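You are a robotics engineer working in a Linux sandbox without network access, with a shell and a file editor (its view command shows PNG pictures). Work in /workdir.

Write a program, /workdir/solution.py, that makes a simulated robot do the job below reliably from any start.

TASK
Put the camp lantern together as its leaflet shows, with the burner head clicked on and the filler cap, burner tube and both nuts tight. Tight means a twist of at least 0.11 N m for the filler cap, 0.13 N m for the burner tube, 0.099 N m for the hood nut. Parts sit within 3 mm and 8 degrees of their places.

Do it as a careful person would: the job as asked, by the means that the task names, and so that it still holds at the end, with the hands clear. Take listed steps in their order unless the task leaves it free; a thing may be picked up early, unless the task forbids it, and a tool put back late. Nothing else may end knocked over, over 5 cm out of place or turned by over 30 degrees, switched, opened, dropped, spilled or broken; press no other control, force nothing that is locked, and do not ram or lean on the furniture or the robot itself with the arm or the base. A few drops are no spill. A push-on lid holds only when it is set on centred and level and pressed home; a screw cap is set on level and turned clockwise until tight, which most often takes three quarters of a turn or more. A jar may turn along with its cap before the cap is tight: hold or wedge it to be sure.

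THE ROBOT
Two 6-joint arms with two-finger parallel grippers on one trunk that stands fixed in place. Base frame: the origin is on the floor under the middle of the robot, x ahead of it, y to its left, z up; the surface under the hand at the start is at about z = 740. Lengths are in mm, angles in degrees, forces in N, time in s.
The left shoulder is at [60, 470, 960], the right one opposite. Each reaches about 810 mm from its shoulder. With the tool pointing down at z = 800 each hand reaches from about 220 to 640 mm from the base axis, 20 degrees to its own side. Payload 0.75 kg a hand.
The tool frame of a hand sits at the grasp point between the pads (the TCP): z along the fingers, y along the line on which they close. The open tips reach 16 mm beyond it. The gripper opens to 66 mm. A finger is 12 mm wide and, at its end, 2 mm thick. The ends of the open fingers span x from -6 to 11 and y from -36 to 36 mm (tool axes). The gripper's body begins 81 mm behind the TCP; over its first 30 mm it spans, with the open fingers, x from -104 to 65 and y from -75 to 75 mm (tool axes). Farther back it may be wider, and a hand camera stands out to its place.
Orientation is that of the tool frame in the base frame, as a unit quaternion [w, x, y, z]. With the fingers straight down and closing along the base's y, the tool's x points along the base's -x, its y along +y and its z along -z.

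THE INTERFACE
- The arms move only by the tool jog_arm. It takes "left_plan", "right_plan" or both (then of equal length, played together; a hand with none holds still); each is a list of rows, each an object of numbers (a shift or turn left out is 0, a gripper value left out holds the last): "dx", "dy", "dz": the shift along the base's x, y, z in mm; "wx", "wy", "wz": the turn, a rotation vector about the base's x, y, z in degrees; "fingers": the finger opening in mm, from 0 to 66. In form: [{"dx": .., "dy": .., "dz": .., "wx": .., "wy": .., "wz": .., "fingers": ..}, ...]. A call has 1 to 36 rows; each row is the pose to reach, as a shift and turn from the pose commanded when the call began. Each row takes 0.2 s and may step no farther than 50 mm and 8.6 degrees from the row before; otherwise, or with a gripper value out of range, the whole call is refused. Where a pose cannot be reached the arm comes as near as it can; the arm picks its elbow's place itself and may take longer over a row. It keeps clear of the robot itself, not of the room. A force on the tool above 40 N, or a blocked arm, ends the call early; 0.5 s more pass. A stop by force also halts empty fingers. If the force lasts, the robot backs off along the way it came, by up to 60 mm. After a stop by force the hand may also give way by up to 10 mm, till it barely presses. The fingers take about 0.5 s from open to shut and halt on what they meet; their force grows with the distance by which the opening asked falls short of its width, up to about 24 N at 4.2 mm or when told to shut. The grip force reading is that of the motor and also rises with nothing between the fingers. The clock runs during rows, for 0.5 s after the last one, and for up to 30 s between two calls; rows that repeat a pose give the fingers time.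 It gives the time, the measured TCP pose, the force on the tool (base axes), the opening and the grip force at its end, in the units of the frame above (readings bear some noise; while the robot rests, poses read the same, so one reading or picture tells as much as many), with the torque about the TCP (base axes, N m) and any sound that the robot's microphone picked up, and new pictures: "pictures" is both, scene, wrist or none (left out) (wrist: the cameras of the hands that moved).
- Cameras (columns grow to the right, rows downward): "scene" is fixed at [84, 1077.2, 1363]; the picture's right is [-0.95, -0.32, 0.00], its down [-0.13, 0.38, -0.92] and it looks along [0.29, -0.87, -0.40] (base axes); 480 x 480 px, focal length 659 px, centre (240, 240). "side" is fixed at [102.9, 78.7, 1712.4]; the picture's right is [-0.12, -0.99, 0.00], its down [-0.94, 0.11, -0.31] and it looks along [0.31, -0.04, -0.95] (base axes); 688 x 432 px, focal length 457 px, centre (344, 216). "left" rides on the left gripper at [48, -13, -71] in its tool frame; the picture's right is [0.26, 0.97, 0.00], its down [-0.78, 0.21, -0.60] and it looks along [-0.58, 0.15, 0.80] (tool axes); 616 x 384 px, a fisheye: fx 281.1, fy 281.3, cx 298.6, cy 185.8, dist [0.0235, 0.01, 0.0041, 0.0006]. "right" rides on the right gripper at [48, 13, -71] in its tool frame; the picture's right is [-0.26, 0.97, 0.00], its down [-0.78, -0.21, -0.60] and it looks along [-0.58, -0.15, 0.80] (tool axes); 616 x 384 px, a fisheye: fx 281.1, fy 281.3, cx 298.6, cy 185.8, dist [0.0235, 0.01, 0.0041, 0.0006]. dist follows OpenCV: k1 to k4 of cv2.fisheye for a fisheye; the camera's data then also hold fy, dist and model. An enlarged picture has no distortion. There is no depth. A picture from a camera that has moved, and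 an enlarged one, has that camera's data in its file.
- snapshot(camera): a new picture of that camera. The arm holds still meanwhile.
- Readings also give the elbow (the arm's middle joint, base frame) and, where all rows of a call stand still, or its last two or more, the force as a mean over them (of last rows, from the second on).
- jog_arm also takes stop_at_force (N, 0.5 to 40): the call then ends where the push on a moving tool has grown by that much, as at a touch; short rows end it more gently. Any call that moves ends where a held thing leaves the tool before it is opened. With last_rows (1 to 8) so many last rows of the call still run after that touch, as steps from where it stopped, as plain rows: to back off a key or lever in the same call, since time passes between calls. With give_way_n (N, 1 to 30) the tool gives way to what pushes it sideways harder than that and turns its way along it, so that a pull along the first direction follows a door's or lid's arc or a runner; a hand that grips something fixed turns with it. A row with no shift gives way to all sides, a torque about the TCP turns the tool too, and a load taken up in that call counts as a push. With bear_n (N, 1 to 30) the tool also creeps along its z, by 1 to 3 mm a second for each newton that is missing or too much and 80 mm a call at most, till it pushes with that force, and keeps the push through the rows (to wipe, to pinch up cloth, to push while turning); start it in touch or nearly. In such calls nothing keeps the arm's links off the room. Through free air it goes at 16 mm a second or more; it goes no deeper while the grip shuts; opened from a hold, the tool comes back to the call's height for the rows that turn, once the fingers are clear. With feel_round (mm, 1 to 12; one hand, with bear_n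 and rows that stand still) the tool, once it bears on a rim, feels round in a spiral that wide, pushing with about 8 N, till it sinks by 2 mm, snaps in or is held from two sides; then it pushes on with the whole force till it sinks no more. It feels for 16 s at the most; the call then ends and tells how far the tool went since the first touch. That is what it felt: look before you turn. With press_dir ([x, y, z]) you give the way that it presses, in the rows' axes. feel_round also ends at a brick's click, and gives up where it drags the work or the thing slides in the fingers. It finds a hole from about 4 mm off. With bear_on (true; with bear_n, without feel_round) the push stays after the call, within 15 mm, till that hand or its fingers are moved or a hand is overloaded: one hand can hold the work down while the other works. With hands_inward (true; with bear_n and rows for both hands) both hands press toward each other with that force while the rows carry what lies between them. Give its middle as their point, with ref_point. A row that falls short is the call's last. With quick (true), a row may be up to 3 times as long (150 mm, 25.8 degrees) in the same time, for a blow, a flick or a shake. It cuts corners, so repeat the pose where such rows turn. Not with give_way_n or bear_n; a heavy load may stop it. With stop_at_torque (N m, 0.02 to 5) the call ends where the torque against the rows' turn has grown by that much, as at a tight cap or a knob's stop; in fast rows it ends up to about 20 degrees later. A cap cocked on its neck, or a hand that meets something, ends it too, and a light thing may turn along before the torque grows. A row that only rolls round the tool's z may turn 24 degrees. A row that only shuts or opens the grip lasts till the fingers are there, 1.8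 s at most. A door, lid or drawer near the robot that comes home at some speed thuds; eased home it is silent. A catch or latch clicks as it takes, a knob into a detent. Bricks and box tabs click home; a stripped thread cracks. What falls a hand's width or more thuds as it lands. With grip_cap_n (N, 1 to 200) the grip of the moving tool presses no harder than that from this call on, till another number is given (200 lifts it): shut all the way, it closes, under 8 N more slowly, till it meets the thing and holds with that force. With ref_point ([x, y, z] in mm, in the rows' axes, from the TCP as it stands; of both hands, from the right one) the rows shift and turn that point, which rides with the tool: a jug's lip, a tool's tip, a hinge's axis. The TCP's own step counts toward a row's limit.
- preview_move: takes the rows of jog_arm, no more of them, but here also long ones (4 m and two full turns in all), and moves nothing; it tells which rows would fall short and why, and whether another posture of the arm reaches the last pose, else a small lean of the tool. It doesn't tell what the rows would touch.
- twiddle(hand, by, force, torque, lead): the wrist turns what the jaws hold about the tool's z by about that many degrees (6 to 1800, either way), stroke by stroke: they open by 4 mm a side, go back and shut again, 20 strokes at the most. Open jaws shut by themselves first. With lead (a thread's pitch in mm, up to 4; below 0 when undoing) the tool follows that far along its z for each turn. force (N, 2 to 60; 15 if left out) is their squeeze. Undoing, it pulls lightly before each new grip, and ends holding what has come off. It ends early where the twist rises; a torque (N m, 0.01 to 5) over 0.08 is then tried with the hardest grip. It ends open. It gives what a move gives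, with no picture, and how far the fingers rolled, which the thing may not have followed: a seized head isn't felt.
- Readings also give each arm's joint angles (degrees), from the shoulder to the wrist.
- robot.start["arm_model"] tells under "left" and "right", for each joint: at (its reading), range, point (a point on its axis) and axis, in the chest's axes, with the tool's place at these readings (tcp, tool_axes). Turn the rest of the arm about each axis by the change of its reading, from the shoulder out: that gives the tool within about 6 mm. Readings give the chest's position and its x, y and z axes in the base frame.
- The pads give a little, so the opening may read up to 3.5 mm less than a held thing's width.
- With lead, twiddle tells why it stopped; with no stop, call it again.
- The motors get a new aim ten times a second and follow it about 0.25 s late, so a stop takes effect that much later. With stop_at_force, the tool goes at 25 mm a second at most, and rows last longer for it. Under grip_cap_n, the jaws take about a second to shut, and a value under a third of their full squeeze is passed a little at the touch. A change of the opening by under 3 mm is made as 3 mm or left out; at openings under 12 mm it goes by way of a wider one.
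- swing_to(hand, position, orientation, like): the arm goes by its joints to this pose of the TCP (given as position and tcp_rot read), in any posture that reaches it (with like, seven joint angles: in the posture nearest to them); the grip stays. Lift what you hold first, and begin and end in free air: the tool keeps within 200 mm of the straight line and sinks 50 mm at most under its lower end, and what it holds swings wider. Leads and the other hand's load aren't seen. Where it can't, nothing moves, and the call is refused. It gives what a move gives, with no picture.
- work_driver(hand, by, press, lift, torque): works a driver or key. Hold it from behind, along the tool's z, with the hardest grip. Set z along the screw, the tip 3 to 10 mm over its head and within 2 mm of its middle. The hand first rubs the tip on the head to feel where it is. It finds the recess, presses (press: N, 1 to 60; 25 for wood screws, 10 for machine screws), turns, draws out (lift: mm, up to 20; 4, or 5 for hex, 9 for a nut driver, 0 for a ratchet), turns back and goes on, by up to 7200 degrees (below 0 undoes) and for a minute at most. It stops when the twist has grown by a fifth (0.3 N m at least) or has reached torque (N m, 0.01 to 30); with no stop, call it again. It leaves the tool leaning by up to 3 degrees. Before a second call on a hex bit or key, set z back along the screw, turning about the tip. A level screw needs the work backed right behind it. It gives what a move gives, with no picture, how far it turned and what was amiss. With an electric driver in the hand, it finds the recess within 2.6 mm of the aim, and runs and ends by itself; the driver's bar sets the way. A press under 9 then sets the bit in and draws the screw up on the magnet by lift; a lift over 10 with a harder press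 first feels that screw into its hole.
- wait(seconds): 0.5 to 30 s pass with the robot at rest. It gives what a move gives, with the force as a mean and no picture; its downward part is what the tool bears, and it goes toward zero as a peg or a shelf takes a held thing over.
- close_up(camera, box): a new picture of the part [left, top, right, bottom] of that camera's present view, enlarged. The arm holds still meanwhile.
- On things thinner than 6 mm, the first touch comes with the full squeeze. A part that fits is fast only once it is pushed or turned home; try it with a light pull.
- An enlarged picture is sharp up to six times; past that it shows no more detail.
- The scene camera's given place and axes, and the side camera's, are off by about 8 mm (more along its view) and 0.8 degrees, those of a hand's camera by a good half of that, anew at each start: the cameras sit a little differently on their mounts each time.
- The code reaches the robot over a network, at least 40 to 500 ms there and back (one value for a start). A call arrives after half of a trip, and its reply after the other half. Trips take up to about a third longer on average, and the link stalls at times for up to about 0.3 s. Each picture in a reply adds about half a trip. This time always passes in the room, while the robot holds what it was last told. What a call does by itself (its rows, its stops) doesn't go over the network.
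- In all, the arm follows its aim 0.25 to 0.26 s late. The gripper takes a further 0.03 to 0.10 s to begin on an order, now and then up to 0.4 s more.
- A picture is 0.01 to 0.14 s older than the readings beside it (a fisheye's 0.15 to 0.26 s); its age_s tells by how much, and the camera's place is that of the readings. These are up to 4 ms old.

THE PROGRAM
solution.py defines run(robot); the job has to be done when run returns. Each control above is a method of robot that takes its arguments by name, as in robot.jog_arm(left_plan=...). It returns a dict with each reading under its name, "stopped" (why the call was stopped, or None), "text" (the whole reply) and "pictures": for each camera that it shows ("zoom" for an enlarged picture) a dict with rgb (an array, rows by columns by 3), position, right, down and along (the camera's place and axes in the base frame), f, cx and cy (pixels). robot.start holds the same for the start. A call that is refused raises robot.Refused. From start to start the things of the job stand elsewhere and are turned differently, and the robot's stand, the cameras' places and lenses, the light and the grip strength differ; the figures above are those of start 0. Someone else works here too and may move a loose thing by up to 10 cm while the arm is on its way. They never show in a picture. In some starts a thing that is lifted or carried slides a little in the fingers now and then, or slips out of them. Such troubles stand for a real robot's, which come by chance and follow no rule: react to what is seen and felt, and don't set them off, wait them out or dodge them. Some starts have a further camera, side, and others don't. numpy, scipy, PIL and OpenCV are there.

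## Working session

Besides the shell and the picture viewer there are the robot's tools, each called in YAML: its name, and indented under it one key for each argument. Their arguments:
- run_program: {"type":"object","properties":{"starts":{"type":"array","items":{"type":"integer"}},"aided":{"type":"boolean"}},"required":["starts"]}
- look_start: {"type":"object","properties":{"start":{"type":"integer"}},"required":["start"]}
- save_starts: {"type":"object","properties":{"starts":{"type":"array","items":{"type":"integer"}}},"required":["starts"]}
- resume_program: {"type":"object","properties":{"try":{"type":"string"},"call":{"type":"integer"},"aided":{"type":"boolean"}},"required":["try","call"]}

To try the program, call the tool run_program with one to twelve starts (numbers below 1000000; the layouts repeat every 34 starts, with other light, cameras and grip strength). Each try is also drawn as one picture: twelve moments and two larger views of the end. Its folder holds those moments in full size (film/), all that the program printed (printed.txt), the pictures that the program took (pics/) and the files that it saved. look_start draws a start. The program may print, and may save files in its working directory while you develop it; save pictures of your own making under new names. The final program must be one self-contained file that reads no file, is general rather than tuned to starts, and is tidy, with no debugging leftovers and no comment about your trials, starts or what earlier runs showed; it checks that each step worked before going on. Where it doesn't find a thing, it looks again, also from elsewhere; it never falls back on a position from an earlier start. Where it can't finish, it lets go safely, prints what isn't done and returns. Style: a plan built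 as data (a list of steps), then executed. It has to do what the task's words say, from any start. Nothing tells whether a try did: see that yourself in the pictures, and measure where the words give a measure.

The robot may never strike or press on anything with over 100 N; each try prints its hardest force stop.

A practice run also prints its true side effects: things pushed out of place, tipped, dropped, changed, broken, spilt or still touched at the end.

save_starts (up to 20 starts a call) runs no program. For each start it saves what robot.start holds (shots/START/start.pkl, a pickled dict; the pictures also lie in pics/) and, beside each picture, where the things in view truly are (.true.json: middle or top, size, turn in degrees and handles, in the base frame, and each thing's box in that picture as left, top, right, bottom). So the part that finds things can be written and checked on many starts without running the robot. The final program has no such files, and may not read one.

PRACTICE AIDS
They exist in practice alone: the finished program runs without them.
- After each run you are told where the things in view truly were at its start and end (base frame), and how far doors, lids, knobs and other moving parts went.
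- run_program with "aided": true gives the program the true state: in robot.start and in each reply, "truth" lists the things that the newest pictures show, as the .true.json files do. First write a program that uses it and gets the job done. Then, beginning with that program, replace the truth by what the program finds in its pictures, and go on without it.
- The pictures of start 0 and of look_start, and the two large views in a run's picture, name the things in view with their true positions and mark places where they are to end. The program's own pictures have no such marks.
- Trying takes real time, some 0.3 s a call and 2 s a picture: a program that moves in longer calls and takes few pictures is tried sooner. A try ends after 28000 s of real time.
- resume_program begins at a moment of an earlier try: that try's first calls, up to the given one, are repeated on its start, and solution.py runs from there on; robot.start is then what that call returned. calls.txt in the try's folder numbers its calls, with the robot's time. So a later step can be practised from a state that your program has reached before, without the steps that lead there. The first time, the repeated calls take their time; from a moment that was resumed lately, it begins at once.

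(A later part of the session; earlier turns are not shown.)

```bash
cd /workdir && cat src/g_scene.py src/h_job.py dev/debug.py dev/x3.py dev/ck.py dev/build.sh
```

```text
# ------------------------------------------------------- room for the hands

@lru_cache(None)
def skin_of(name):
    points = Placed(shape_of(name)).skin()
    return points[np.unique(np.round(points / 3), axis=0, return_index=True)[1]]


@lru_cache(None)
def bulk(side, gap):
    """The hand as convex solids: two finger tips, two fingers, and its body."""
    middle = box((11.5, -9), (1, 10), (0,))
    tips = box((8.3, -2.1), (0, 2), (16.3,)) + middle
    rest = middle + box((21, -24), (6, 25), (-40,)) + box((29, -29), (6, 28), (-55, -81))
    y = -13 if side == "left" else 13
    body = [box((-32, 32), (-75, 75), (-81, -111)), box((-104, -32), (-32, 32), (-85, -140)),
            box((40, 66), (y - 14, y + 14), (-66, -111)), box((-45, 45), (-45, 45), (-111, -230))]
    return [Hull(c, plain=True) for c in both_fingers(tips, gap) + both_fingers(rest, gap) + body]


def gap_to(hull, points):
    return (points @ hull.planes[:, :3].T + hull.planes[:, 3]).max(1).min(initial=99)


class Scene:
    """Where the things stand, and which of them are on the tank."""

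    def __init__(self):
        self.loose, self.built, self.back = {}, {}, np.inf
        self.pegged = {name: pose(at) for name, at in ON_BLOCK.items()}

    def on(self, base, name):
        return np.eye(4) if name == base else {**self.built, **self.pegged}[name]

    def at(self, name):
        base = "tank" if name in self.built else "block" if name in self.pegged else name
        return self.loose[base] @ self.on(base, name)

    def put(self, name, at):
        if name in self.built:
            self.built[name] = inv(self.loose["tank"]) @ at
        elif name in self.pegged:
            self.pegged[name] = inv(self.loose["block"]) @ at
        else:
            self.loose[name] = at

    def remove(self, name):
        for places in self.loose, self.built, self.pegged:
            places.pop(name, None)

    def names(self, *without):
        pegged = self.pegged if "block" in self.loose else ()
        return [name for name in [*self.loose, *self.built, *pegged] if name not in without]

    def placed(self, name):
        return Placed(shape_of(name), self.at(name))

    def points(self, *without):
        return np.vstack([apply(self.at(name), skin_of(name)) for name in self.names(*without)])

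    def clearance(self, side, tool, gap, points, load=None):
        """How far the hand and its load keep from the points, the table and the back."""
        near = apply(inv(tool), points[norm(points - apply(tool, (0, 0, -70))) < 190])
        hulls, least = bulk(side, round(gap)) + ([load] if load else []), 40.0
        for k, hull in enumerate(hulls):
            x, _, z = apply(tool, hull.corners).T
            gap = min(gap_to(hull, near), z.min() - TABLE, (self.back + 0.5 * (z - TABLE) - x).min())
            least = min(least, gap + (9 if k < 2 else 0))
        return least


def grip_pose(name, heading, lean):
    """The tool's pose in a part's own frame."""
    tool = pointing((0, 0, 0), heading, lean)
    tool[:3, 3] = -apply(tool, (3.1 * lean / 50, 0, 16.2 - 3 * lean / 50))
    tool[2, 3] += PARTS[name].tips - apply(tool, (8.1, 0, 16.2))[2]
    return tool


def opening(name):
    return min(PARTS[name].width + 16, 66)


def headings(name):
    across = PARTS[name].across
    return np.arange(0, 360, 10) if across is None else np.r_[across, np.add(across, 180)]


def merit(scene, hand, tools, gap, points, own=None):
    """How well a hand fits at all of these poses; below 0 it does not."""
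    angles = [hand.angles(tool) for tool in tools]
    room = min(hand.links.room(q) for q in angles)
    if room < 0:
        return room - 50
    clear = min(scene.clearance(hand.side, tool, gap, points) for tool in tools)
    if own is not None:
        clear = min(clear, *(gap_to(hull, own) + 4 for hull in bulk(hand.side, round(gap))[4:]))
    if clear < 3:
        return clear - 3
    return 10 + min(clear, 16) + 0.6 * min(room, 12) - abs(angles[0][3]) / 20 - abs(angles[0][5]) / 90


def ways_to_take(scene, hand, name):
    """(merit, heading, lean) of every grip that the hand can take on a part."""
    at, points = scene.at(name), scene.points(name)
    for lean in np.arange(0, PARTS[name].lean + 1, 10):
        for heading in headings(name):
            grip = grip_pose(name, heading, lean)
            tools = [at @ grip, at @ grip @ pose((0, 0, -20)), at @ grip @ pose((0, 0, -40)),
                     pose((0, 0, 35)) @ at @ grip]
            value = merit(scene, hand, tools, opening(name), points, apply(inv(grip), skin_of(name)))
            if value > 0:
                yield value - 0.12 * lean, heading, lean


def ways_to_seat(scene, hand, name, grip):
    """(merit, pose on the tank) for the ways in which a part in this grip can be set on."""
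    part, tank, points = PARTS[name], scene.at("tank"), scene.points(name)
    rise = max(part.entry + 25 - part.seat[2], 0)
    for yaw in (0, 180) if part.keyed else range(0, 360, 10):
        seat = upright(part.seat, yaw)
        tools = [pose((0, 0, z)) @ tank @ seat @ grip for z in np.linspace(0, rise, 3)]
        yield merit(scene, hand, tools, min(part.width + 8, 66), points), seat


def best_grip(scene, hands, name):
    """The hand, and its grip, that can both take a part and set it on; else None."""
    best, part = (0, None), PARTS[name]
    for hand in hands:
        known = {}
        for value, heading, lean in ways_to_take(scene, hand, name):
            key, grip = (lean, heading * part.keyed), grip_pose(name, heading, lean)
            if key not in known:
                known[key] = max(v for v, _ in ways_to_seat(scene, hand, name, grip))
            if known[key] > 0 and value + known[key] > best[0]:
                best = value + known[key], (hand, grip)
    return best[1]


# -------------------------------------------------------- a way for the tank

FRONT, LEFT = 225.0, 315.0      # nothing is put nearer to the robot, or farther left


class Floor:
    """A grid over the part of the table where the things lie."""

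    def __init__(self):
        self.xy = np.stack(np.meshgrid(np.arange(250, 700, 5.0), np.arange(-290, 320, 5.0)), -1)

    def distance(self, points, shift=(0, 0)):
        """From each cell to the nearest of these points."""
        return cKDTree(points[:, :2]).query(self.xy + shift)[0] if len(points) else self.xy[..., 0]

    def tank_room(self, points, yaws):
        knobs = [self.distance(points, spin("z", yaw)[:2, 0] * -63) - 14 for yaw in yaws]
        return np.min([self.distance(points) - 59, *knobs], 0)

    def ways(self, start, toll):
        """The cost of the cheapest way to each cell, and the cell before it on that way."""
        index = np.arange(toll.size).reshape(toll.shape)[2:-2, 2:-2].ravel()
        steps = [(a, b) for a in range(-2, 3) for b in range(-2, 3) if np.gcd(a, b) == 1]
        ends = np.concatenate([index + a * toll.shape[1] + b for a, b in steps])
        begins = np.tile(index, len(steps))
        length = np.repeat([5 * np.hypot(*step) for step in steps], len(index))
        graph = coo_matrix((length * (toll.flat[begins] + toll.flat[ends]) / 2, (begins, ends)),
                           (toll.size,) * 2)
        return csgraph.dijkstra(graph, indices=norm(self.xy - start).argmin(),
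                                return_predecessors=True)


def tank_way(scene, left, right):
    """The way along which to slide the tank, its yaw at the end, and the parts in that way."""
    floor, tank, plans = Floor(), scene.at("tank"), []
    movable = scene.names("tank", "block", *ON_BLOCK)
    for yaw in (-20.0, -55.0):
        yaws = np.linspace(yaw_of(tank), yaw, 3)
        points = scene.points("tank", *movable)
        fixed, last = floor.tank_room(points, yaws[:2]), floor.tank_room(points, yaws)
        rooms = {n: floor.tank_room(apply(scene.at(n), skin_of(n)), yaws) for n in movable}
        toll = 0.3 + np.maximum(18 - fixed, 0) ** 2 / 100 + 100 * (fixed < 0)
        toll += sum(np.clip(16 - room, 0, 10) / 12 for room in rooms.values())
        cost, before = floor.ways(tank[:2, 3], toll)
        port = spin("z", yaw)[:2, 1] * PORT
        far = np.max([norm(floor.xy + s * port - left.links.shoulder[:2]) for s in (-1, 1)], 0)
        other = norm(floor.xy - right.links.shoulder[:2])
        cost = (cost.reshape(toll.shape) + 2 * abs(yaw - yaw_of(tank))
                + 2 * np.maximum(far - 520, 0) + 40 * np.maximum(far - 555, 0)
                + 2 * np.clip(other - 570, 0, 150) + 20 * np.maximum(15 - last, 0)
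                + 1000 * ((floor.xy[..., 0] < FRONT + 60) | (floor.xy[..., 1] > LEFT - 60))
                + sum(4 * np.clip(35 - room, 0, 25) for room in rooms.values())
                + sum(4 * np.maximum(125 - norm(floor.xy - scene.at(n)[:2, 3]), 0)
                      for n in ("tube", "head", "nut 1", "nut 2")))
        cells = [cost.argmin()]
        while before[cells[-1]] >= 0:
            cells.append(before[cells[-1]])
        blocking = [n for n, room in rooms.items() if room.flat[cells[0]] < 15
                    or room.flat[cells].min() < min(7, room.flat[cells[-1]] - 3)]
        plans.append((cost.min(), floor.xy.reshape(-1, 2)[cells[::-1]], yaw, blocking))
    return min(plans, key=lambda plan: plan[0])[1:]


def free_spots(scene, hand, name, way=()):
    """Places near a hand where a part can be put aside, the best first."""
    floor, radius = Floor(), norm(skin_of(name)[:, :2]).max()
    room = floor.distance(scene.points(name)) - radius
    if len(way):
        room = np.minimum(room, floor.distance(np.array(way)) - radius - 72)
    reach = norm(floor.xy - hand.links.shoulder[:2])
    worth = (3 * np.minimum(room, 60) - np.maximum(abs(reach - 430) - 40, 0)
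             - 0.1 * norm(floor.xy - scene.at(name)[:2, 3]))
    worth[(room < 15) | (floor.xy[..., 0] < FRONT + radius + 10)] = -np.inf
    for _ in range(12):
        k = np.unravel_index(worth.argmax(), worth.shape)
        if np.isfinite(worth[k]):
            yield np.array([*floor.xy[k], TABLE])
        worth[norm(floor.xy - floor.xy[k]) < 35] = -np.inf


# ----------------------------------------------------- looking and carrying

# Poses of the left hand from which the table is searched; the right one mirrors them.
LOOKOUTS = [((370, 190, 980), -5, 22), ((350, 170, 1000), 0, -12), ((390, 40, 960), -25, 22),
            ((450, 250, 960), -10, 15), ((300, 260, 960), -35, 0), ((470, 100, 960), -10, 25)]
SWINGS = {"tank": 180, "block": 10, "frame": 90, "hood": 90}     # of the things that aren't round
REST = ((270, 380, 1010), -10, 0)


def mirrored(hand, point, heading, lean):
    side = 1 if hand.side == "left" else -1
    return pointing(np.multiply(point, (1, side, 1)), side * heading, lean)


def middle_of(name):
    z = skin_of(name)[:, 2]
    return np.array([0, 0, (z.min() + z.max()) / 2])


class Bench:
    """The two hands at the table: what they see, and how they fetch things."""

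    def __init__(self, robot):
        self.robot, self.scene = robot, Scene()
        self.left, self.right = self.hands = [Hand(robot, side) for side in ("left", "right")]

    def group(self, name):
        """A thing and the parts that ride on it."""
        scene = self.scene
        riders = {"tank": scene.built, "block": scene.pegged}.get(name, ())
        return [name, *riders]

    def look(self, hand, name, search=12.0, guess=None, view=None, swing=0):
        """Measures a standing thing in an enlarged picture; tells whether it is there."""
        scene, names = self.scene, self.group(name)
        at = scene.at(name) if guess is None else guess
        solids = [Placed(shape_of(n), scene.on(name, n), lines=n == name or n != "globe")
                  for n in names]
        others = [scene.placed(n) for n in scene.names(*names)] + hand.load()
        if view is None:
            points = apply(at, Placed(solids).skin()[::3])
            view = hand.zoom(np.vstack([points + s * (search + 3) * a
                                        for s in (-1, 1) for a in np.eye(3)[:2]]))
        if name == "globe":
            view = view.by_blueness()
        swing = min(swing, SWINGS.get(name, -1))
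        found = hand.measure(view, solids, at, search, others, middle_of(name),
                             np.arange(-swing, swing + 1, 10) if swing >= 0 else ())
        self.note(name, view, solids, others, found)
        if found.share < (0.35 if name == "globe" else 0.5) or found.count < 40:
            return False
        scene.put(name, hand.learn(found))
        return True

    def note(self, *a):
        pass

    def search(self, hand, view, names):
        """Looks for these things in a wide picture; gives those that it did not find."""
        scene, missing = self.scene, []
        for name in names:
            taken = [(scene.at(n)[:3, 3], 65 if n == "block" else LOOKS[kind_of(n)][1])
                     for n in scene.names(name)]
            for guess in candidates(view, name, taken):
                points = apply(guess, skin_of(name)[::5])
                if view.shows(points) > 0.75 and self.look(hand, name, 25, guess, swing=180):
                    break
            else:
                missing.append(name)
        return missing

    def find(self, names, hands=None):
        """Searches the table from one place after the other."""
        for lookout in LOOKOUTS:
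            for hand in hands or self.hands:
                if names:
                    self.travel(hand, mirrored(hand, *lookout))
                    if not hand.measured:
                        hand.find_fingers()
                    names = self.search(hand, hand.snapshot(), names)
        if names:
            raise Trouble("cannot find the " + ", ".join(names))

    def raised(self, hand, tool, height):
        """The angles that hold the tool this high, nearer to the shoulder if need be."""
        tool = pose((0, 0, max(height - tool[2, 3], 0))) @ tool
        inward = unit((hand.links.shoulder - tool[:3, 3]) * (1, 1, 0))
        return next((q for q in (hand.angles(pose(d * inward) @ tool) for d in range(0, 150, 3))
                     if q[2] > 15), hand.angles(tool))

    def travel(self, hand, target):
        """Takes a hand up, over what is in its way, and down to a pose."""
        for other in self.hands:
            if other is not hand and not other.resting and target[1, 3] * other.sign > -150:
                self.rest(other)
        hand.resting = False
        here, scene = hand.tool, self.scene
        points = scene.points() if scene.names() else np.zeros((0, 3))
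        load = Hull(apply(hand.held, skin_of(hand.holds)), True) if hand.holds else None

        def clear(q):
            return scene.clearance(hand.side, hand.links.pose(q + hand.offsets), hand.gap, points, load)

        def column(tool, top):
            return [self.raised(hand, tool, z)
                    for z in np.linspace(tool[2, 3], top, int(max(top - tool[2, 3], 0) / 22) + 2)]

        ways = []
        for top in min(here[2, 3], target[2, 3]) + np.arange(0, 260, 20):
            up, down = column(here, top), column(target, top)[::-1]
            count = int(max(norm(change(hand.links.pose(up[-1]), hand.links.pose(down[0]))[:3]) / 25,
                            abs(up[-1] - down[0]).max() / 6.5)) + 2
            over = list(np.linspace(up[-1], down[0], count))
            least = min(map(clear, over))
            ways.append((min(least, 14) - top / 1000, up + over[1:-1] + down))
            if least > 14 or least > min(map(clear, (hand.q, down[-1]))) - 1.5 and count < 4:
                break
        if not hand.follow(max(ways, key=lambda way: way[0])[1]):
            raise Trouble("the " + hand.side + " hand was stopped on its way")

    def rest(self, hand):
        self.travel(hand, mirrored(hand, *REST))
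        hand.resting = True

    def survey(self):
        self.find(["tank", "block", "hood", "frame", "collar", "mantle", "globe"])
        self.scene.back = self.scene.points()[:, 0].max() + 15

    def reach_for(self, hand, name, grip):
        """Brings the open fingers round a thing, by sight."""
        scene = self.scene
        hand.grip(opening(name))
        hover = grip @ pose((0, 0, -38))
        self.travel(hand, scene.at(name) @ hover)
        for _ in range(3):
            if name in scene.pegged:
                self.look(hand, "block")
            before = scene.at(name)
            if not self.look(hand, name, 6 if name in scene.pegged else 14):
                raise Lost(name)
            if not PARTS[name].across and not PARTS[name].keyed:
                scene.put(name, upright(scene.at(name)[:3, 3], yaw_of(before)))
            shift, turn = hand.error(scene.at(name) @ hover)
            if norm(shift) < 7 and norm(turn) < 3:
                break
            hand.line(scene.at(name) @ hover)
        target = scene.at(name) @ grip
        hand.line(target @ pose((0, 0, -18)), 10)
        hand.settle(target @ pose((0, 0, -18)), 1.5, 3, 1.5, TIPS)
        hand.line(target, 6)
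        hand.settle(target, 1.0, 1.0, 0.8, TIPS, 5)

    def close_on(self, hand, name):
        part = PARTS[name]
        hand.grip(0, grip_cap_n=part.squeeze)
        if abs(hand.gap - part.width) > 4:
            raise Trouble(f"the fingers closed to {hand.gap:.0f} mm on the {name}")

    def take(self, hand, name, grip):
        scene, part = self.scene, PARTS[name]
        self.reach_for(hand, name, grip)
        self.close_on(hand, name)
        held = inv(hand.tool) @ scene.at(name)
        held[1, 3] -= apply(held, (0, 0, part.tips))[1]
        hand.holds, hand.held = name, held
        lift = 12 + (34 if name == "plunger" else 12)
        scene.remove(name)
        hand.line(pose((0, 0, lift)) @ hand.tool, 6)
        self.see_load(hand)

    def see_load(self, hand):
        """Measures how the part lies in the fingers."""
        name = hand.holds
        points = apply(hand.tool @ hand.held, skin_of(name))
        view = hand.zoom(np.vstack([points + 5 * s * a for s in (-1, 1) for a in np.eye(3)]))
        if name == "globe":
            view = view.by_blueness()
        axes = np.kron(np.eye(2), view.tool[:3, :3])
        doubt = axes @ spread(1.2, 0.4, 1.2, 1.5, 2, 3 if PARTS[name].keyed else 1) @ axes.T
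        found = fit(view, shape_of(name), view.tool @ hand.held, doubt, 4, (), (0, 0, PARTS[name].tips))
        self.note("held " + name, view, shape_of(name), [], found)
        hand.held = inv(view.tool) @ found.at

    def slide_tank(self):
        """Slides the tank by its post to where the hands can work on it from above."""
        scene = self.scene
        way, yaw, blocking = tank_way(scene, *self.hands)
        for name in blocking:
            self.put_aside(name, way)
        for _ in range(10):
            at = scene.at("tank")
            way = way[norm(way - at[:2, 3]).argmin():]
            if norm(way[-1] - at[:2, 3]) < 9 and abs(wrap(yaw - yaw_of(at))) < 10:
                return
            self.slide(way, yaw)
        raise Trouble("the tank does not slide to its place")

    def slide(self, way, yaw):
        """One pull, as far along the way as one grip allows."""
        scene, best = self.scene, (-1, None)
        at, points = scene.at("tank"), scene.points("tank")
        length = np.r_[0, np.cumsum(norm(np.diff(way, axis=0)))]
        stops = np.linspace(0, length[-1], int(length[-1] / 20) + 3)
        for hand in self.hands:
            for value, heading, lean in ways_to_take(scene, hand, "tank"):
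                grip = grip_pose("tank", heading, lean)
                tools = [upright([*(np.interp(s, length, c) for c in way.T), TABLE],
                                 yaw_of(at) + t * wrap(yaw - yaw_of(at))) @ grip
                         for s, t in zip(stops, np.linspace(0, 1, len(stops)))]
                fits = np.cumprod([merit(scene, hand, [tool], 16, points) > 17 for tool in tools])
                value += 30 * fits.mean()
                if fits.sum() > 1 and value > best[0]:
                    best = value, (hand, grip, tools[1:min(fits.sum(), 9)])
        if best[1] is None:
            raise Trouble("no hand can slide the tank")
        hand, grip, tools = best[1]
        self.reach_for(hand, "tank", grip)
        self.close_on(hand, "tank")
        hand.follow([hand.angles(tool) for tool in tools], free=False)
        scene.put("tank", flat(hand.tool @ inv(grip)))
        self.let_go(hand, "tank")
        if not self.look(hand, "tank", 15, swing=20):
            self.find(["tank"], [hand])

    def let_go(self, hand, name):
        hand.relax()
        hand.grip(opening(name))
        hand.holds = None
        hand.line(hand.tool @ pose((0, 0, -38)), 10)

    def line_up(self, hand, name):
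        """Brings a held part over its seat; gives its pose on the tank."""
        scene, part = self.scene, PARTS[name]
        grip = inv(hand.held)
        _, seat = max(ways_to_seat(scene, hand, name, grip), key=lambda way: way[0])

        def tool(height):
            return scene.at("tank") @ pose((0, 0, height - seat[2, 3])) @ seat @ inv(hand.held)

        self.travel(hand, tool(part.entry + 22))
        if not self.look(hand, "tank", 12):
            raise Lost("tank")
        self.see_load(hand)
        hand.line(tool(part.entry + 8), 6)
        self.look(hand, "tank", 3)
        hand.line(tool(part.entry + 3), 3)
        hand.settle(tool(part.entry + 3), point=hand.held[:3, 3])
        return seat


# ---- dev only
import pickle as _pk, time as _tm, traceback as _tb
np.set_printoptions(suppress=True,linewidth=220,precision=2)
_LOG=open('out.txt','w'); _N=[0,0,0.0]; _FITS=[]
def log(*a): print(f'[{_N[0]} {_N[2]:.0f}s]',*a,file=_LOG,flush=True)
class Rec:
    def __init__(s,r): s.r=r; s.start=r.start; s.Refused=r.Refused
    def __getattr__(s,n):
        def f(**k):
            _N[0]+=1
            try: out=getattr(s.r,n)(**k)
            except s.Refused as e: log('REFUSED',n,e); raise
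            _N[2]=out.get('time',_N[2])
            if out.get('stopped'): log('stopped',n,out['stopped'])
            if out.get('sound') or out.get('sounds'): log('SOUND',out.get('sound'),out.get('sounds'))
            open('replies.txt','a').write(f"--- {_N[0]} {n} { {a:(b if not a.endswith('plan') else len(b)) for a,b in k.items()} }\n{out.get('text')}\n")
            return out
        return f
def keep(tag,view,**k):
    """saves a picture with its camera for offline work"""
    d=dict(tag=tag,call=_N[0],png=cv2.imencode('.png',view.rgb)[1],f=view.f,centre=view.centre,dist=view.dist,at=view.at,tool=getattr(view,'tool',None),**k)
    _pk.dump(d,open('views.pkl','ab'))
def _note(self,tag,view,solids,others,found):
    t=Placed(solids,found.at); x,_,_=view.visible_edges(t,others,7.0); im=view.rgb.copy()
    for u in view.project(x): cv2.circle(im,(int(u[0]*8),int(u[1]*8)),7,(255,0,255),-1,cv2.LINE_AA,3)
    cv2.imwrite(f"v{_N[0]:04d}_{tag.replace(' ','_')}.jpg",im[::-1,::-1,::-1])
    st=getattr(found,'step',None)
    log('look',tag,'share %.2f n %d'%(found.share,found.count),'at',found.at[:3,3],'%.1f'%yaw_of(found.at),'step',st if st is not None else '')
    keep(tag,view,found=found.at,share=found.share,gap=[h.gap for h in self.hands if norm(h.tool[:3,3]-view.tool[:3,3])<9][0],built=dict(self.scene.built),pegged=dict(self.scene.pegged),hands=[(h.q,h.offsets,h.holds,h.held) for h in self.hands])
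Bench.note=_note
def _wrap(cls,name,after=None):
    old=getattr(cls,name)
    def f(self,*a,**k):
        r=old(self,*a,**k); after(self,r,*a,**k); return r
    setattr(cls,name,f)
_wrap(Hand,'find_fingers',lambda s,r:log('fingers',s.side,s.measured,s.mount[:3,3]))
_wrap(Hand,'learn',lambda s,r,f:log('   offsets',s.side,s.offsets,'at',r[:3,3]))
_wrap(Arm,'settle',lambda s,r,T,*a,**k:log('settle',r,*s.error(T,TIPS)))
_wrap(Hand,'grip',lambda s,r,g,**k:log('grip',g,'->',s.gap,s.reply[s.side+'_grip_force']))
_wrap(Bench,'see_load',lambda s,r,h:log('held',h.holds,apply(h.held,(0,0,PARTS[h.holds].tips)),h.held[:3,2]*57.3))
def save(job,tag):
    st=dict(scene=job.scene.__dict__,hands=[{k:v for k,v in h.__dict__.items() if k not in('robot','links','reply')}|{'links':h.links.__dict__} for h in job.hands],N=list(_N))
    _pk.dump(st,open(f'ck_{tag}.pkl','wb')); log('CHECKPOINT',tag)
def restore(cls,robot,blob):
    import base64,zlib
    st=_pk.loads(zlib.decompress(base64.b64decode(blob)));job=cls.__new__(cls);job.robot=robot;job.scene=Scene();job.scene.__dict__=st['scene'];job.hands=[]
    for d in st['hands']:
        h=Hand.__new__(Hand);h.__dict__.update(d);h.links=Links.__new__(Links);h.links.__dict__=d['links'];h.robot=robot;h.reply={};job.hands.append(h)
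    job.left,job.right=job.hands;_N[:]=st['N'];return job
def state(job,h,tag=''):
    at=inv(job.scene.at('tank'))@h.tool@(h.held if h.held is not None else np.eye(4))
    log(tag,'foot',at[:3,3],'tilt',at[:2,2]*57.3,'yaw %.1f'%yaw_of(at),'F',h.force,'T',h.torque,'gap',h.gap,'lag',h.aim-h.q)
def shot(job,h,tag,r=45):
    v=h.zoom(apply(h.tool,np.array(box((-r,r),(-r,r),(16,)))*.7)); cv2.imwrite(f"v{_N[0]:04d}_{tag}.jpg",v.rgb[::-1,::-1,::-1])
def run(robot):
    robot=Rec(robot); job=Bench(robot)
    try:
        job.survey(); save(job,'survey')
        job.slide_tank(); save(job,'slid')
        hand,grip=best_grip(job.scene,job.hands,'cap')
        job.take(hand,'cap',grip); save(job,'cap')
        job.line_up(hand,'cap'); state(job,hand); save(job,'over')
        hand.read(robot.jog_arm(left_plan=[{}]*3,bear_n=8,feel_round=4)); state(job,hand); shot(job,hand,'on'); save(job,'on')
    except Exception: log(_tb.format_exc()); print(_tb.format_exc()[-300:])
import sys,pickle,zlib,base64,glob
d=glob.glob(f'/workdir/runs/{sys.argv[1]}*')[0]
st=pickle.load(open(f'{d}/ck_{sys.argv[2]}.pkl','rb'))
for h in st['hands']: h['lens']=dict(h['lens'],rgb=h['lens']['rgb']*0)
open('/workdir/dev/blob.py','w').write('BLOB=%r\n'%base64.b64encode(zlib.compress(pickle.dumps(st))))
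print(d.split('/')[-1],'call',st['N'][0])
#!/bin/bash
# build.sh [extra files]: src/*.py (+ extras) -> solution.py
cd /workdir; cat src/*.py "$@" > solution.py; python3 -m py_compile solution.py && wc -l solution.py
```

```bash
cd /workdir && cat dev/lib.py dev/mont.py dev/s1.py dev/s2.py dev/layouts.py dev/t8.py; ls runs runs/017* | head -120
```

```text
import sys,pickle,json,glob,os
sys.path.insert(0,'/workdir/dev')
for _f in sorted(glob.glob('/workdir/src/*.py')): exec(compile(open(_f).read(),_f,'exec'))
np.set_printoptions(suppress=True,linewidth=200,precision=2)
def load(run):
    d=glob.glob(f'/workdir/runs/{run:03d}_*')[0]
    L=pickle.load(open(d+'/log.pkl','rb'))
    for l in L:
        if 'png' in l: l['pic']['rgb']=cv2.imdecode(l['png'],1)
    return L
def draw(p,things,others=(),sp=5.0,z=1,cols=((255,0,255),(0,255,255),(255,255,0),(0,255,0)),crop=None,gain=1.0):
    im=cv2.resize((p.rgb*float(gain)).clip(0,255).astype('u1'),None,fx=z,fy=z,interpolation=cv2.INTER_CUBIC)
    for i,t in enumerate(things):
        x,_,_=p.visible_edges(t,[o for o in list(things)+list(others) if o is not t],sp)
        for u in (p.project(x)+.5)*z-.5: cv2.circle(im,(int(u[0]*8),int(u[1]*8)),5,cols[i%len(cols)],-1,cv2.LINE_AA,3)
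    if crop is not None: im=im[int(crop[1]*z):int(crop[3]*z),int(crop[0]*z):int(crop[2]*z)]
    return im
def show(ims,cols=3,rot=True,out='/workdir/dev/m.png',s=1.0,labels=None):
    h=max(i.shape[0] for i in ims);w=max(i.shape[1] for i in ims)
    M=np.zeros((h*((len(ims)+cols-1)//cols),w*cols,3),'u1')
    for k,i in enumerate(ims):
        i=np.ascontiguousarray(i[::-1,::-1] if rot else i)
        if labels: cv2.putText(i,str(labels[k]),(4,22),0,0.7,(255,255,0),2)
        M[k//cols*h:k//cols*h+i.shape[0],k%cols*w:k%cols*w+i.shape[1]]=i
    if s!=1: M=cv2.resize(M,None,fx=s,fy=s,interpolation=cv2.INTER_AREA)
    cv2.imwrite(out,M[...,::-1])
def rays(p,uv):
    uv=np.asarray(uv,float)
    return unit(np.concatenate([(uv-p.centre)/p.f,np.ones(uv.shape[:-1]+(1,))],-1))@p.at[:3,:3].T
def views(d):
    out=[]
    d=d if isinstance(d,str) else glob.glob(f'/workdir/runs/{d:03d}_*')[0]
    f=open(d+'/views.pkl','rb')
    while True:
        try: v=pickle.load(f)
        except EOFError: break
        p=Picture(dict(rgb=cv2.imdecode(v['png'],1),f=v['f'][0],fy=v['f'][1],cx=v['centre'][0]+.5,cy=v['centre'][1]+.5,dist=v['dist']),v['at'])
        p.__dict__.update({k:x for k,x in v.items() if k not in('png','f','centre','dist','at')})
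        if 'gap' in v: p.screens=[Placed(finger_bodies(v['gap']),v['tool'])]
        out.append(p)
    return out
import sys
from PIL import Image, ImageDraw
def mont(files,out,cols=2,rot=False,scale=1.0,label=True):
    ims=[Image.open(f).convert('RGB') for f in files]
    if rot: ims=[i.rotate(180) for i in ims]
    if scale!=1: ims=[i.resize((int(i.width*scale),int(i.height*scale)),Image.LANCZOS) for i in ims]
    w=max(i.width for i in ims);h=max(i.height for i in ims)
    rows=(len(ims)+cols-1)//cols
    M=Image.new('RGB',(w*cols,h*rows))
    for k,i in enumerate(ims):
        if label: ImageDraw.Draw(i).text((3,3),files[k].split('/')[-1],fill=(255,255,0))
        M.paste(i,((k%cols)*w,(k//cols)*h))
    M.save(out)
if __name__=='__main__':
    import argparse
    a=argparse.ArgumentParser();a.add_argument('f',nargs='+');a.add_argument('-c',type=int,default=2);a.add_argument('-r',action='store_true');a.add_argument('-s',type=float,default=1);a.add_argument('-o',default='/workdir/dev/m.png')
    a=a.parse_args(); mont(a.f,a.o,a.c,a.r,a.s)
from lib import *
from layouts import truth,start
from t8 import true_poses,tool
import time
def allviews():
    for s in (0,5,19,23,26,28):
        for v in views(f'/workdir/runs/015_start{s}'): yield s,v
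def startviews():
    for s in range(34):
        S=start(s)
        for h in('left','right'):
            d=S['pictures'][h];T=tool(S,h);p=Picture(d,camera_pose(d),[Placed(finger_bodies(66),T)]);p.tag=h;p.tool=T;p.gap=66
            yield s,p
def aligned(s,p):
    tp=true_poses(truth(s));O=pose((450,0,750))
    sol=[Placed(SHAPES[n],inv(O)@a) for n,a in tp if n!='globe']
    D=spread(20,20,8,3,3,3)
    f=fit([p],sol,O,D,search=40);f=fit([p],sol,f.at,D)
    return [(n,f.at@inv(O)@a) for n,a in tp],f.share
if __name__=='__main__':
    C={}
    for s,p in list(allviews())[::2]+list(startviews()):
        tp,sh=aligned(s,p)
        if sh<.5: continue
        L=np.log(p.rgb.astype('f4')+6)
        g=np.mgrid[300:700:10,-300:300:10,740:741].reshape(3,-1).T*1.;g=g[p.holds(p.project(g))];g=g[~p.screens[0].hides(g,p.eye)]
        F=lambda c:np.stack([c.mean(-1),c[...,0]-c[...,1],c[...,2]-c[...,1]],-1)
        c=F(p.colours(p.project(g),L));t=np.median(c,0)
        C.setdefault('table',[]).append(t);C.setdefault('tablemad',[]).append(np.median(abs(c-t),0))
        for n,a in tp:
            P={'tank':[(30*np.cos(k),30*np.sin(k),52) for k in range(6)],'hood':[(30*np.cos(k),30*np.sin(k),3) for k in range(6)],'frame':[(20*np.cos(k),20*np.sin(k),4) for k in range(6)],'block':[(0,y,27) for y in(-60,-30,0,30,60)],'collar':[(0,0,14),(10,0,14),(0,10,14),(0,-10,14)],'mantle':[(0,0,14),(0,0,18)],'cap':[(0,0,14),(5,0,14),(-5,0,14)],'tube':[(0,0,14),(0,0,20),(0,0,10)],'head':[(0,0,14),(4,0,14),(-4,0,14)],'plunger':[(0,0,48),(0,0,44)],'nut':[(5,0,21),(-5,0,21),(0,5,21),(0,-5,21)]}.get(n)
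            if P is None: continue
            P=apply(a,P)
            if not p.holds(p.project(P)).all() or p.screens[0].hides(P,p.eye).any(): continue
            C.setdefault(n,[]).append(np.median(F(p.colours(p.project(P),L)),0)-t)
    for n,v in C.items(): print(n,len(v),*np.percentile(v,[3,20,50,80,97],axis=0).T)
from s1 import *
R={};order=['tank','block','hood','frame','collar','mantle','globe'];LK={**LOOKS,'block':(27,65,0)}
for s,p in list(allviews())[::2]+list(startviews()):
    tp,sh=aligned(s,p)
    if sh<.5: continue
    for n,a in tp:
        if n not in order: continue
        h,half,_=LK[n];P=apply(a,[(half*np.cos(k),half*np.sin(k),h) for k in np.arange(0,6.28,.3)])
        vis=np.mean(p.holds(p.project(P))&~p.screens[0].hides(P,p.eye))
        if vis<.7: continue
        t=time.time()
        c=candidates(p,n,[(b[:3,3],LK[m][1]) for m,b in tp if m in order[:order.index(n)]])
        ray=a[:3,3]-p.eye;T=p.eye+ray*(740-p.eye[2])/ray[2]
        d=[norm(x[:3,3]-T) for x in c]
        k=int(np.argmin(d)) if d and min(d)<25 else 9
        R.setdefault(n,[]).append((k,min(d+[99]),time.time()-t,c[k][3,0] if k<9 else 0))
        if k>0: print(s,p.tag,n,k,np.array(d).astype(int),np.array([x[3,0] for x in c]),end='; ')
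print()
for n,r in R.items(): r=np.array(r);print(n,len(r),np.bincount(r[:,0].astype(int)),np.percentile(r[r[:,0]<9,1],[50,90,100]),'%.2f'%r[:,2].mean(),np.percentile(r[r[:,0]<9,3],[0,10,50]))
import json,glob,pickle,numpy as np,cv2
def truth(s):
    T={}
    for f in glob.glob(f'/workdir/shots/{s}/pics/*.true.json'):
        for t in json.load(open(f))['things']:
            T[(t['name'],tuple(t['centre']))]=t
    return list(T.values())
def start(s): return pickle.load(open(f'/workdir/shots/{s}/start.pkl','rb'))
if __name__=='__main__':
    tiles=[]
    for s in [0,5,19,24,26,31,28,23,20,6,2,33]:
        p=start(s)['pictures']['side']
        xs=np.arange(820,120,-2.);ys=np.arange(500,-450,-2.)
        X,Y=np.meshgrid(xs,ys,indexing='ij')
        d=np.stack([X,Y,0*X+740],-1)-p['position']
        u=p['cx']+p['f']*(d@p['right'])/(d@p['along']);v=p['cy']+p['f']*(d@p['down'])/(d@p['along'])
        im=cv2.remap(p['rgb'],u.astype('f4'),v.astype('f4'),cv2.INTER_LINEAR)
        px=lambda x,y:(int((500-y)/2),int((820-x)/2))
        cv2.circle(im,px(60,470),280,(255,0,0),1);cv2.circle(im,px(60,-470),280,(0,0,255),1)
        for x in range(200,800,100): cv2.putText(im,str(x),(0,px(x,0)[1]+3),0,0.3,(0,255,255));cv2.line(im,(20,px(x,0)[1]),(470,px(x,0)[1]),(0,200,200),1)
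        for y in range(-400,500,100): cv2.putText(im,str(y),(px(0,y)[0]-8,345),0,0.3,(0,255,255))
        for t in truth(s):
            c=t['centre']
            if 'block' in t['name']:
                a=np.radians(t['yaw']);e1=np.array([np.cos(a),np.sin(a)])*85;e2=np.array([-np.sin(a),np.cos(a)])*65
                cv2.polylines(im,[np.array([px(*(np.array(c[:2])+i*e1+j*e2)) for i,j in((1,1),(1,-1),(-1,-1),(-1,1))])],True,(255,0,255))
            else: cv2.circle(im,px(*c[:2]),int(t['size'][0]/4),(255,0,255))
        cv2.putText(im,str(s),(440,20),0,0.6,(255,255,0))
        tiles.append(im)
    M=np.vstack([np.hstack(tiles[i:i+3]) for i in range(0,12,3)])
    cv2.imwrite('/workdir/dev/m.png',M[...,::-1])
from lib import *
from layouts import start,truth
NM={'pump plunger':'plunger','slotted collar':'collar','lantern frame':'frame','hard mantle':'mantle','glass globe':'globe','lantern hood':'hood','filler cap':'cap','burner tube':'tube','burner head':'head','hood nut':'nut','drilled parts block':'block','lantern tank':'tank'}
def true_poses(T):
    return [(NM[t['name']],upright((*t['centre'][:2],t['foot_top_z'][0]),t['yaw']+90)) for t in T if t['name'] in NM]
def tool(r,h):
    q=r[h+'_tcp_rot'];T=np.eye(4);T[:3,:3]=Rotation.from_quat([*q[1:],q[0]]).as_matrix();T[:3,3]=r[h+'_position'];return T
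def finger_hulls(gap):
    return [Hull((np.array([(8.1,0,16.2),(-1.9,0,16.2),(8.1,1.5,16.2),(-1.9,1.5,16.2),(21,7,-50),(-26,7,-50),(21,24,-40),(-24,24,-40),(28,7,-50),(28,24,-50)])+(0,gap/2,0))*(1,s,1),plain=True) for s in(1,-1)]
if __name__=='__main__':
  ims=[]
  for s in range(34):
    S=start(s);tp=true_poses(truth(s));out=''
    for h in('left','right'):
        d=S['pictures'][h];T=tool(S,h);p=Picture(d,camera_pose(d),[Placed(finger_hulls(66),T)])
        O=pose((450,50 if h=='left' else -50,750))
        sol=[Placed(SHAPES[n],inv(O)@a) for n,a in tp if n!='globe']
        f=fit([p],sol,O,[20,20,8,3,3,3],search=40);f=fit([p],sol,f.at,[20,20,8,3,3,3])
        Tt=O@inv(f.at)@T
        out+=f" {h} {f.share:.2f} {f.count} dp {Tt[:3,3]-T[:3,3]} dr {turn_of(Tt@inv(T))}"
        if s<3: ims.append(draw(p,[Placed(sol,f.at)]))
    print(s,out)
  show(ims,2)
runs:
003_start0
004_start0
005_start0
006_start0
007_start0
008_start23
009_start0
010_start0
010_start1
010_start5
010_start9
011_start5
012_start5
013_start5
014_start5
014_start9
015_start0
015_start19
015_start23
015_start26
015_start28
015_start5
016_start23
016_start9
017_start23
017_start9

runs/017_start23:
calls.txt
ck_survey.pkl
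film
film.png
out.txt
pics
printed.txt
replies.txt
solution.py
v0007_tank.jpg
v0008_block.jpg
v0009_block.jpg
v0010_hood.jpg
v0011_frame.jpg
v0012_collar.jpg
v0013_collar.jpg
v0014_mantle.jpg
v0015_globe.jpg
v0022_hood.jpg
v0023_collar.jpg
v0024_collar.jpg
v0025_collar.jpg
v0028_block.jpg
v0029_collar.jpg
views.pkl

runs/017_start9:
calls.txt
ck_survey.pkl
film
film.png
out.txt
pics
printed.txt
replies.txt
solution.py
v0007_tank.jpg
v0008_block.jpg
v0009_block.jpg
v0010_hood.jpg
v0011_frame.jpg
v0012_collar.jpg
v0013_mantle.jpg
v0014_globe.jpg
v0015_globe.jpg
v0016_globe.jpg
v0023_globe.jpg
v0026_block.jpg
v0030_tank.jpg
v0032_tank.jpg
views.pkl
```

```bash
cd /workdir && for s in 9 23; do grep -v settle runs/017_start$s*/out.txt | head -40 | cut -c1-200; done
```

```text
[2 4s] grip 30 -> 30.0 0.0
[4 6s] grip 66 -> 65.9 0.0
[5 6s] fingers left True [-0.06 -4.88  1.44]
[7 6s] look tank share 0.63 n 768 at [520.06  46.08 735.42] -178.2 step [  17.04  -12.52   -4.6     0.98    1.98 -178.21]
[7 6s]    offsets left [-0.71 -1.35  2.68  1.48 -3.26 -0.95] at [519.24  37.26 740.  ]
[8 6s] look block share 0.43 n 818 at [514.52 268.02 740.05] 173.5 step [ 2.02 -9.48  0.05 -0.   -0.02 -1.54]
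[9 6s] look block share 0.29 n 737 at [484.65 146.66 739.86] 45.5 step [-27.84   4.16  -0.14   0.02   0.06  10.52]
[10 6s] look hood share 0.71 n 306 at [ 599.69 -182.18  743.2 ] -1.5 step [  9.55 -24.66   3.2   -0.12  -0.95  -1.54]
[10 6s]    offsets left [-0.43 -0.87  1.58  0.79 -1.79 -1.21] at [ 604.62 -176.02  740.  ]
[11 6s] look frame share 0.79 n 417 at [442.09 -96.75 739.35] -3.0 step [ -0.64 -11.87  -0.65   0.16  -0.3   -3.05]
[11 6s]    offsets left [-0.31 -0.79  1.34  0.49 -1.52 -1.33] at [443.25 -96.69 740.  ]
[12 6s] look collar share 0.86 n 548 at [571.44 272.71 742.46] -0.3 step [-6.16 -4.86  2.46  0.29 -0.37 -0.33]
[12 6s]    offsets left [-0.14 -0.84  1.5   0.1  -1.6  -1.4 ] at [569.19 273.51 740.  ]
[13 6s] look mantle share 0.87 n 143 at [569.41 158.83 739.95] 0.0 step [-3.09 -3.67 -0.05  0.03  0.    0.03]
[13 6s]    offsets left [-0.12 -0.86  1.53  0.07 -1.63 -1.34] at [569.43 158.7  740.  ]
[14 6s] look globe share 0.10 n 404 at [658.08 338.99 740.01] 0.0 step [-39.41 -16.02   0.01   0.01   0.     0.02]
[15 6s] look globe share 0.09 n 402 at [787.77 334.24 740.14] -0.1 step [  0.25 -18.26   0.14  -0.    -0.03  -0.14]
[16 6s] look globe share 0.08 n 449 at [708.78 335.99 739.97] -0.0 step [-28.72 -21.51  -0.03   0.     0.    -0.05]
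[18 22s] grip 30 -> 30.0 0.0
[20 24s] grip 66 -> 65.9 0.1
[21 24s] fingers right True [-1.65 -1.14 -0.21]
[23 24s] look globe share 0.69 n 527 at [ 457.43 -233.77  735.36] -1.1 step [-16.47   6.54  -4.65  -0.55   1.84  -1.11]
[23 24s]    offsets right [ 0.6  -1.16  1.6  -1.4  -2.01  0.52] at [ 464.39 -228.86  740.  ]
[26 30s] look block share 0.81 n 862 at [428.51 211.96 737.42] -3.8 step [ 0.96 -0.19 -2.58 -1.48 -0.19  1.24]
[26 30s]    offsets left [-0.59 -0.74  1.05  0.74 -0.42 -3.3 ] at [424.17 220.99 740.  ]
[26 30s] CHECKPOINT survey
[27 34s] grip 32 -> 32.0 0.3
[30 41s] look tank share 0.72 n 801 at [527.32  49.37 742.08] 178.2 step [ 7.76 11.48  2.07  0.75 -0.36 -2.32]
[30 41s]    offsets left [-0.47 -0.31  0.64  0.22 -0.59 -4.18] at [527.54  47.19 740.  ]
[32 44s] look tank share 0.69 n 891 at [527.44  47.24 740.12] 179.3 step [-0.1   0.02  0.12  0.04  0.01  0.06]
[32 44s]    offsets left [-0.48 -0.3   0.63  0.22 -0.61 -4.23] at [527.48  47.09 740.  ]
[38 54s] grip 0 -> 17.9 33.3
[41 61s] grip 32 -> 32.0 0.0
[41 61s] Traceback (most recent call last):
  File "solution.py", line 1421, in run
    job.slide_tank(); save(job,'slid')
    ~~~~~~~~~~~~~~^^
  File "solution.py", line 1307, in slide_tank
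    self.slide(way, yaw)
    ~~~~~~~~~~^^^^^^^^^^
[2 4s] grip 30 -> 30.0 0.0
[4 7s] grip 66 -> 66.0 0.0
[5 7s] fingers left True [-0.49  2.94 -2.52]
[7 7s] look tank share 0.53 n 654 at [520.87   6.54 729.51] -177.0 step [  29.66  -24.56  -10.52   -2.27    2.04 -176.95]
[7 7s]    offsets left [-1.33  0.63 -2.8   3.    2.77 -0.34] at [531.06   6.2  740.  ]
[8 7s] look block share 0.43 n 807 at [536.1  174.84 740.75] -1.8 step [23.58 -0.17  0.75  0.04 -0.06 -1.77]
[9 7s] look block share 0.27 n 988 at [625.18 161.46 739.89] -81.2 step [32.69 -6.04 -0.11 -0.    0.02 -1.21]
[10 7s] look hood share 0.44 n 211 at [ 610.34 -135.81  739.15] 18.1 step [ 55.36 -48.34  -0.85   0.21   0.1   18.08]
[11 7s] look frame share 0.61 n 400 at [ 471.1  -119.33  739.4 ] 17.3 step [ 8.55 -4.51 -0.6   0.23 -0.11 17.31]
[11 7s]    offsets left [-1.3   0.6  -2.71  2.86  2.69 -0.6 ] at [ 471.88 -119.76  740.  ]
[12 7s] look collar share 0.50 n 434 at [697.75 242.28 740.98] 0.2 step [37.71  2.27  0.98  0.03 -0.15  0.16]
[13 7s] look collar share 0.09 n 544 at [594.15 222.33 739.9 ] -0.1 step [-30.85 -12.67  -0.1   -0.     0.02  -0.07]
[14 7s] look mantle share 0.51 n 117 at [682.95 117.76 742.72] 0.6 step [32.87 -4.76  2.72  0.11 -0.34  0.62]
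[14 7s]    offsets left [-0.97  0.42 -2.35  2.28  2.29  0.44] at [680.5  114.96 740.  ]
[15 7s] look globe share 0.41 n 99 at [ 557.14 -267.91  739.6 ] -0.0 step [ 22.14 -47.96  -0.4    0.09  -0.01  -0.02]
[15 7s]    offsets left [-0.94  0.32 -2.19  2.24  2.17  0.42] at [ 557.02 -267.82  740.  ]
[17 22s] grip 30 -> 30.0 0.2
[19 24s] grip 66 -> 66.0 0.0
[20 24s] fingers right True [-4.53 -6.25 -1.73]
[22 24s] look hood share 0.88 n 471 at [ 614.19 -167.48  732.77] -4.8 step [11.9   2.98 -7.25 -3.32  1.35 -4.76]
[22 24s]    offsets right [-0.15 -2.46  3.41  0.5  -4.28  1.04] at [ 615.54 -154.27  740.  ]
[23 24s] look collar share 0.34 n 269 at [ 582.43 -421.51  739.96] -0.3 step [ 19.94 -14.01  -0.04   0.     0.06  -0.25]
[24 24s] look collar share 0.32 n 403 at [ 448.27 -443.97  739.87] 0.0 step [ 10.77 -36.47  -0.13   0.01  -0.02   0.03]
[25 24s] look collar share 0.26 n 476 at [ 448.43 -384.28  740.05] 0.1 step [-24.08  20.72   0.05   0.    -0.01   0.06]
[28 32s] look block share 0.80 n 898 at [522.93 161.87 746.75] -3.1 step [-4.56 -0.76  6.75  0.55  0.05  1.91]
[28 32s]    offsets left [-0.74  1.35 -2.44  1.95  1.09  1.1 ] at [527.33 155.44 740.  ]
[29 32s] look collar share 0.81 n 418 at [679.93 214.34 739.45] 0.0 step [-7.51 -8.16 -0.55  0.02  0.21  0.01]
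[29 32s]    offsets left [-0.77  1.3  -2.28  2.06  0.83  1.11] at [681.   214.21 740.  ]
[29 32s] CHECKPOINT survey
[29 32s] Traceback (most recent call last):
  File "solution.py", line 1421, in run
    job.slide_tank(); save(job,'slid')
    ~~~~~~~~~~~~~~^^
  File "solution.py", line 1301, in slide_tank
    self.put_aside(name, way)
    ^^^^^^^^^^^^^^
AttributeError: 'Bench' object has no attribute 'put_aside'
```

```bash
cd /workdir && python3 dev/mont.py runs/017_start9/v0007_tank.jpg runs/017_start23/v0007_tank.jpg runs/017_start9/v0008_block.jpg runs/017_start23/v0008_block.jpg -c 2 -s 0.8
```

```text
(no output)
```

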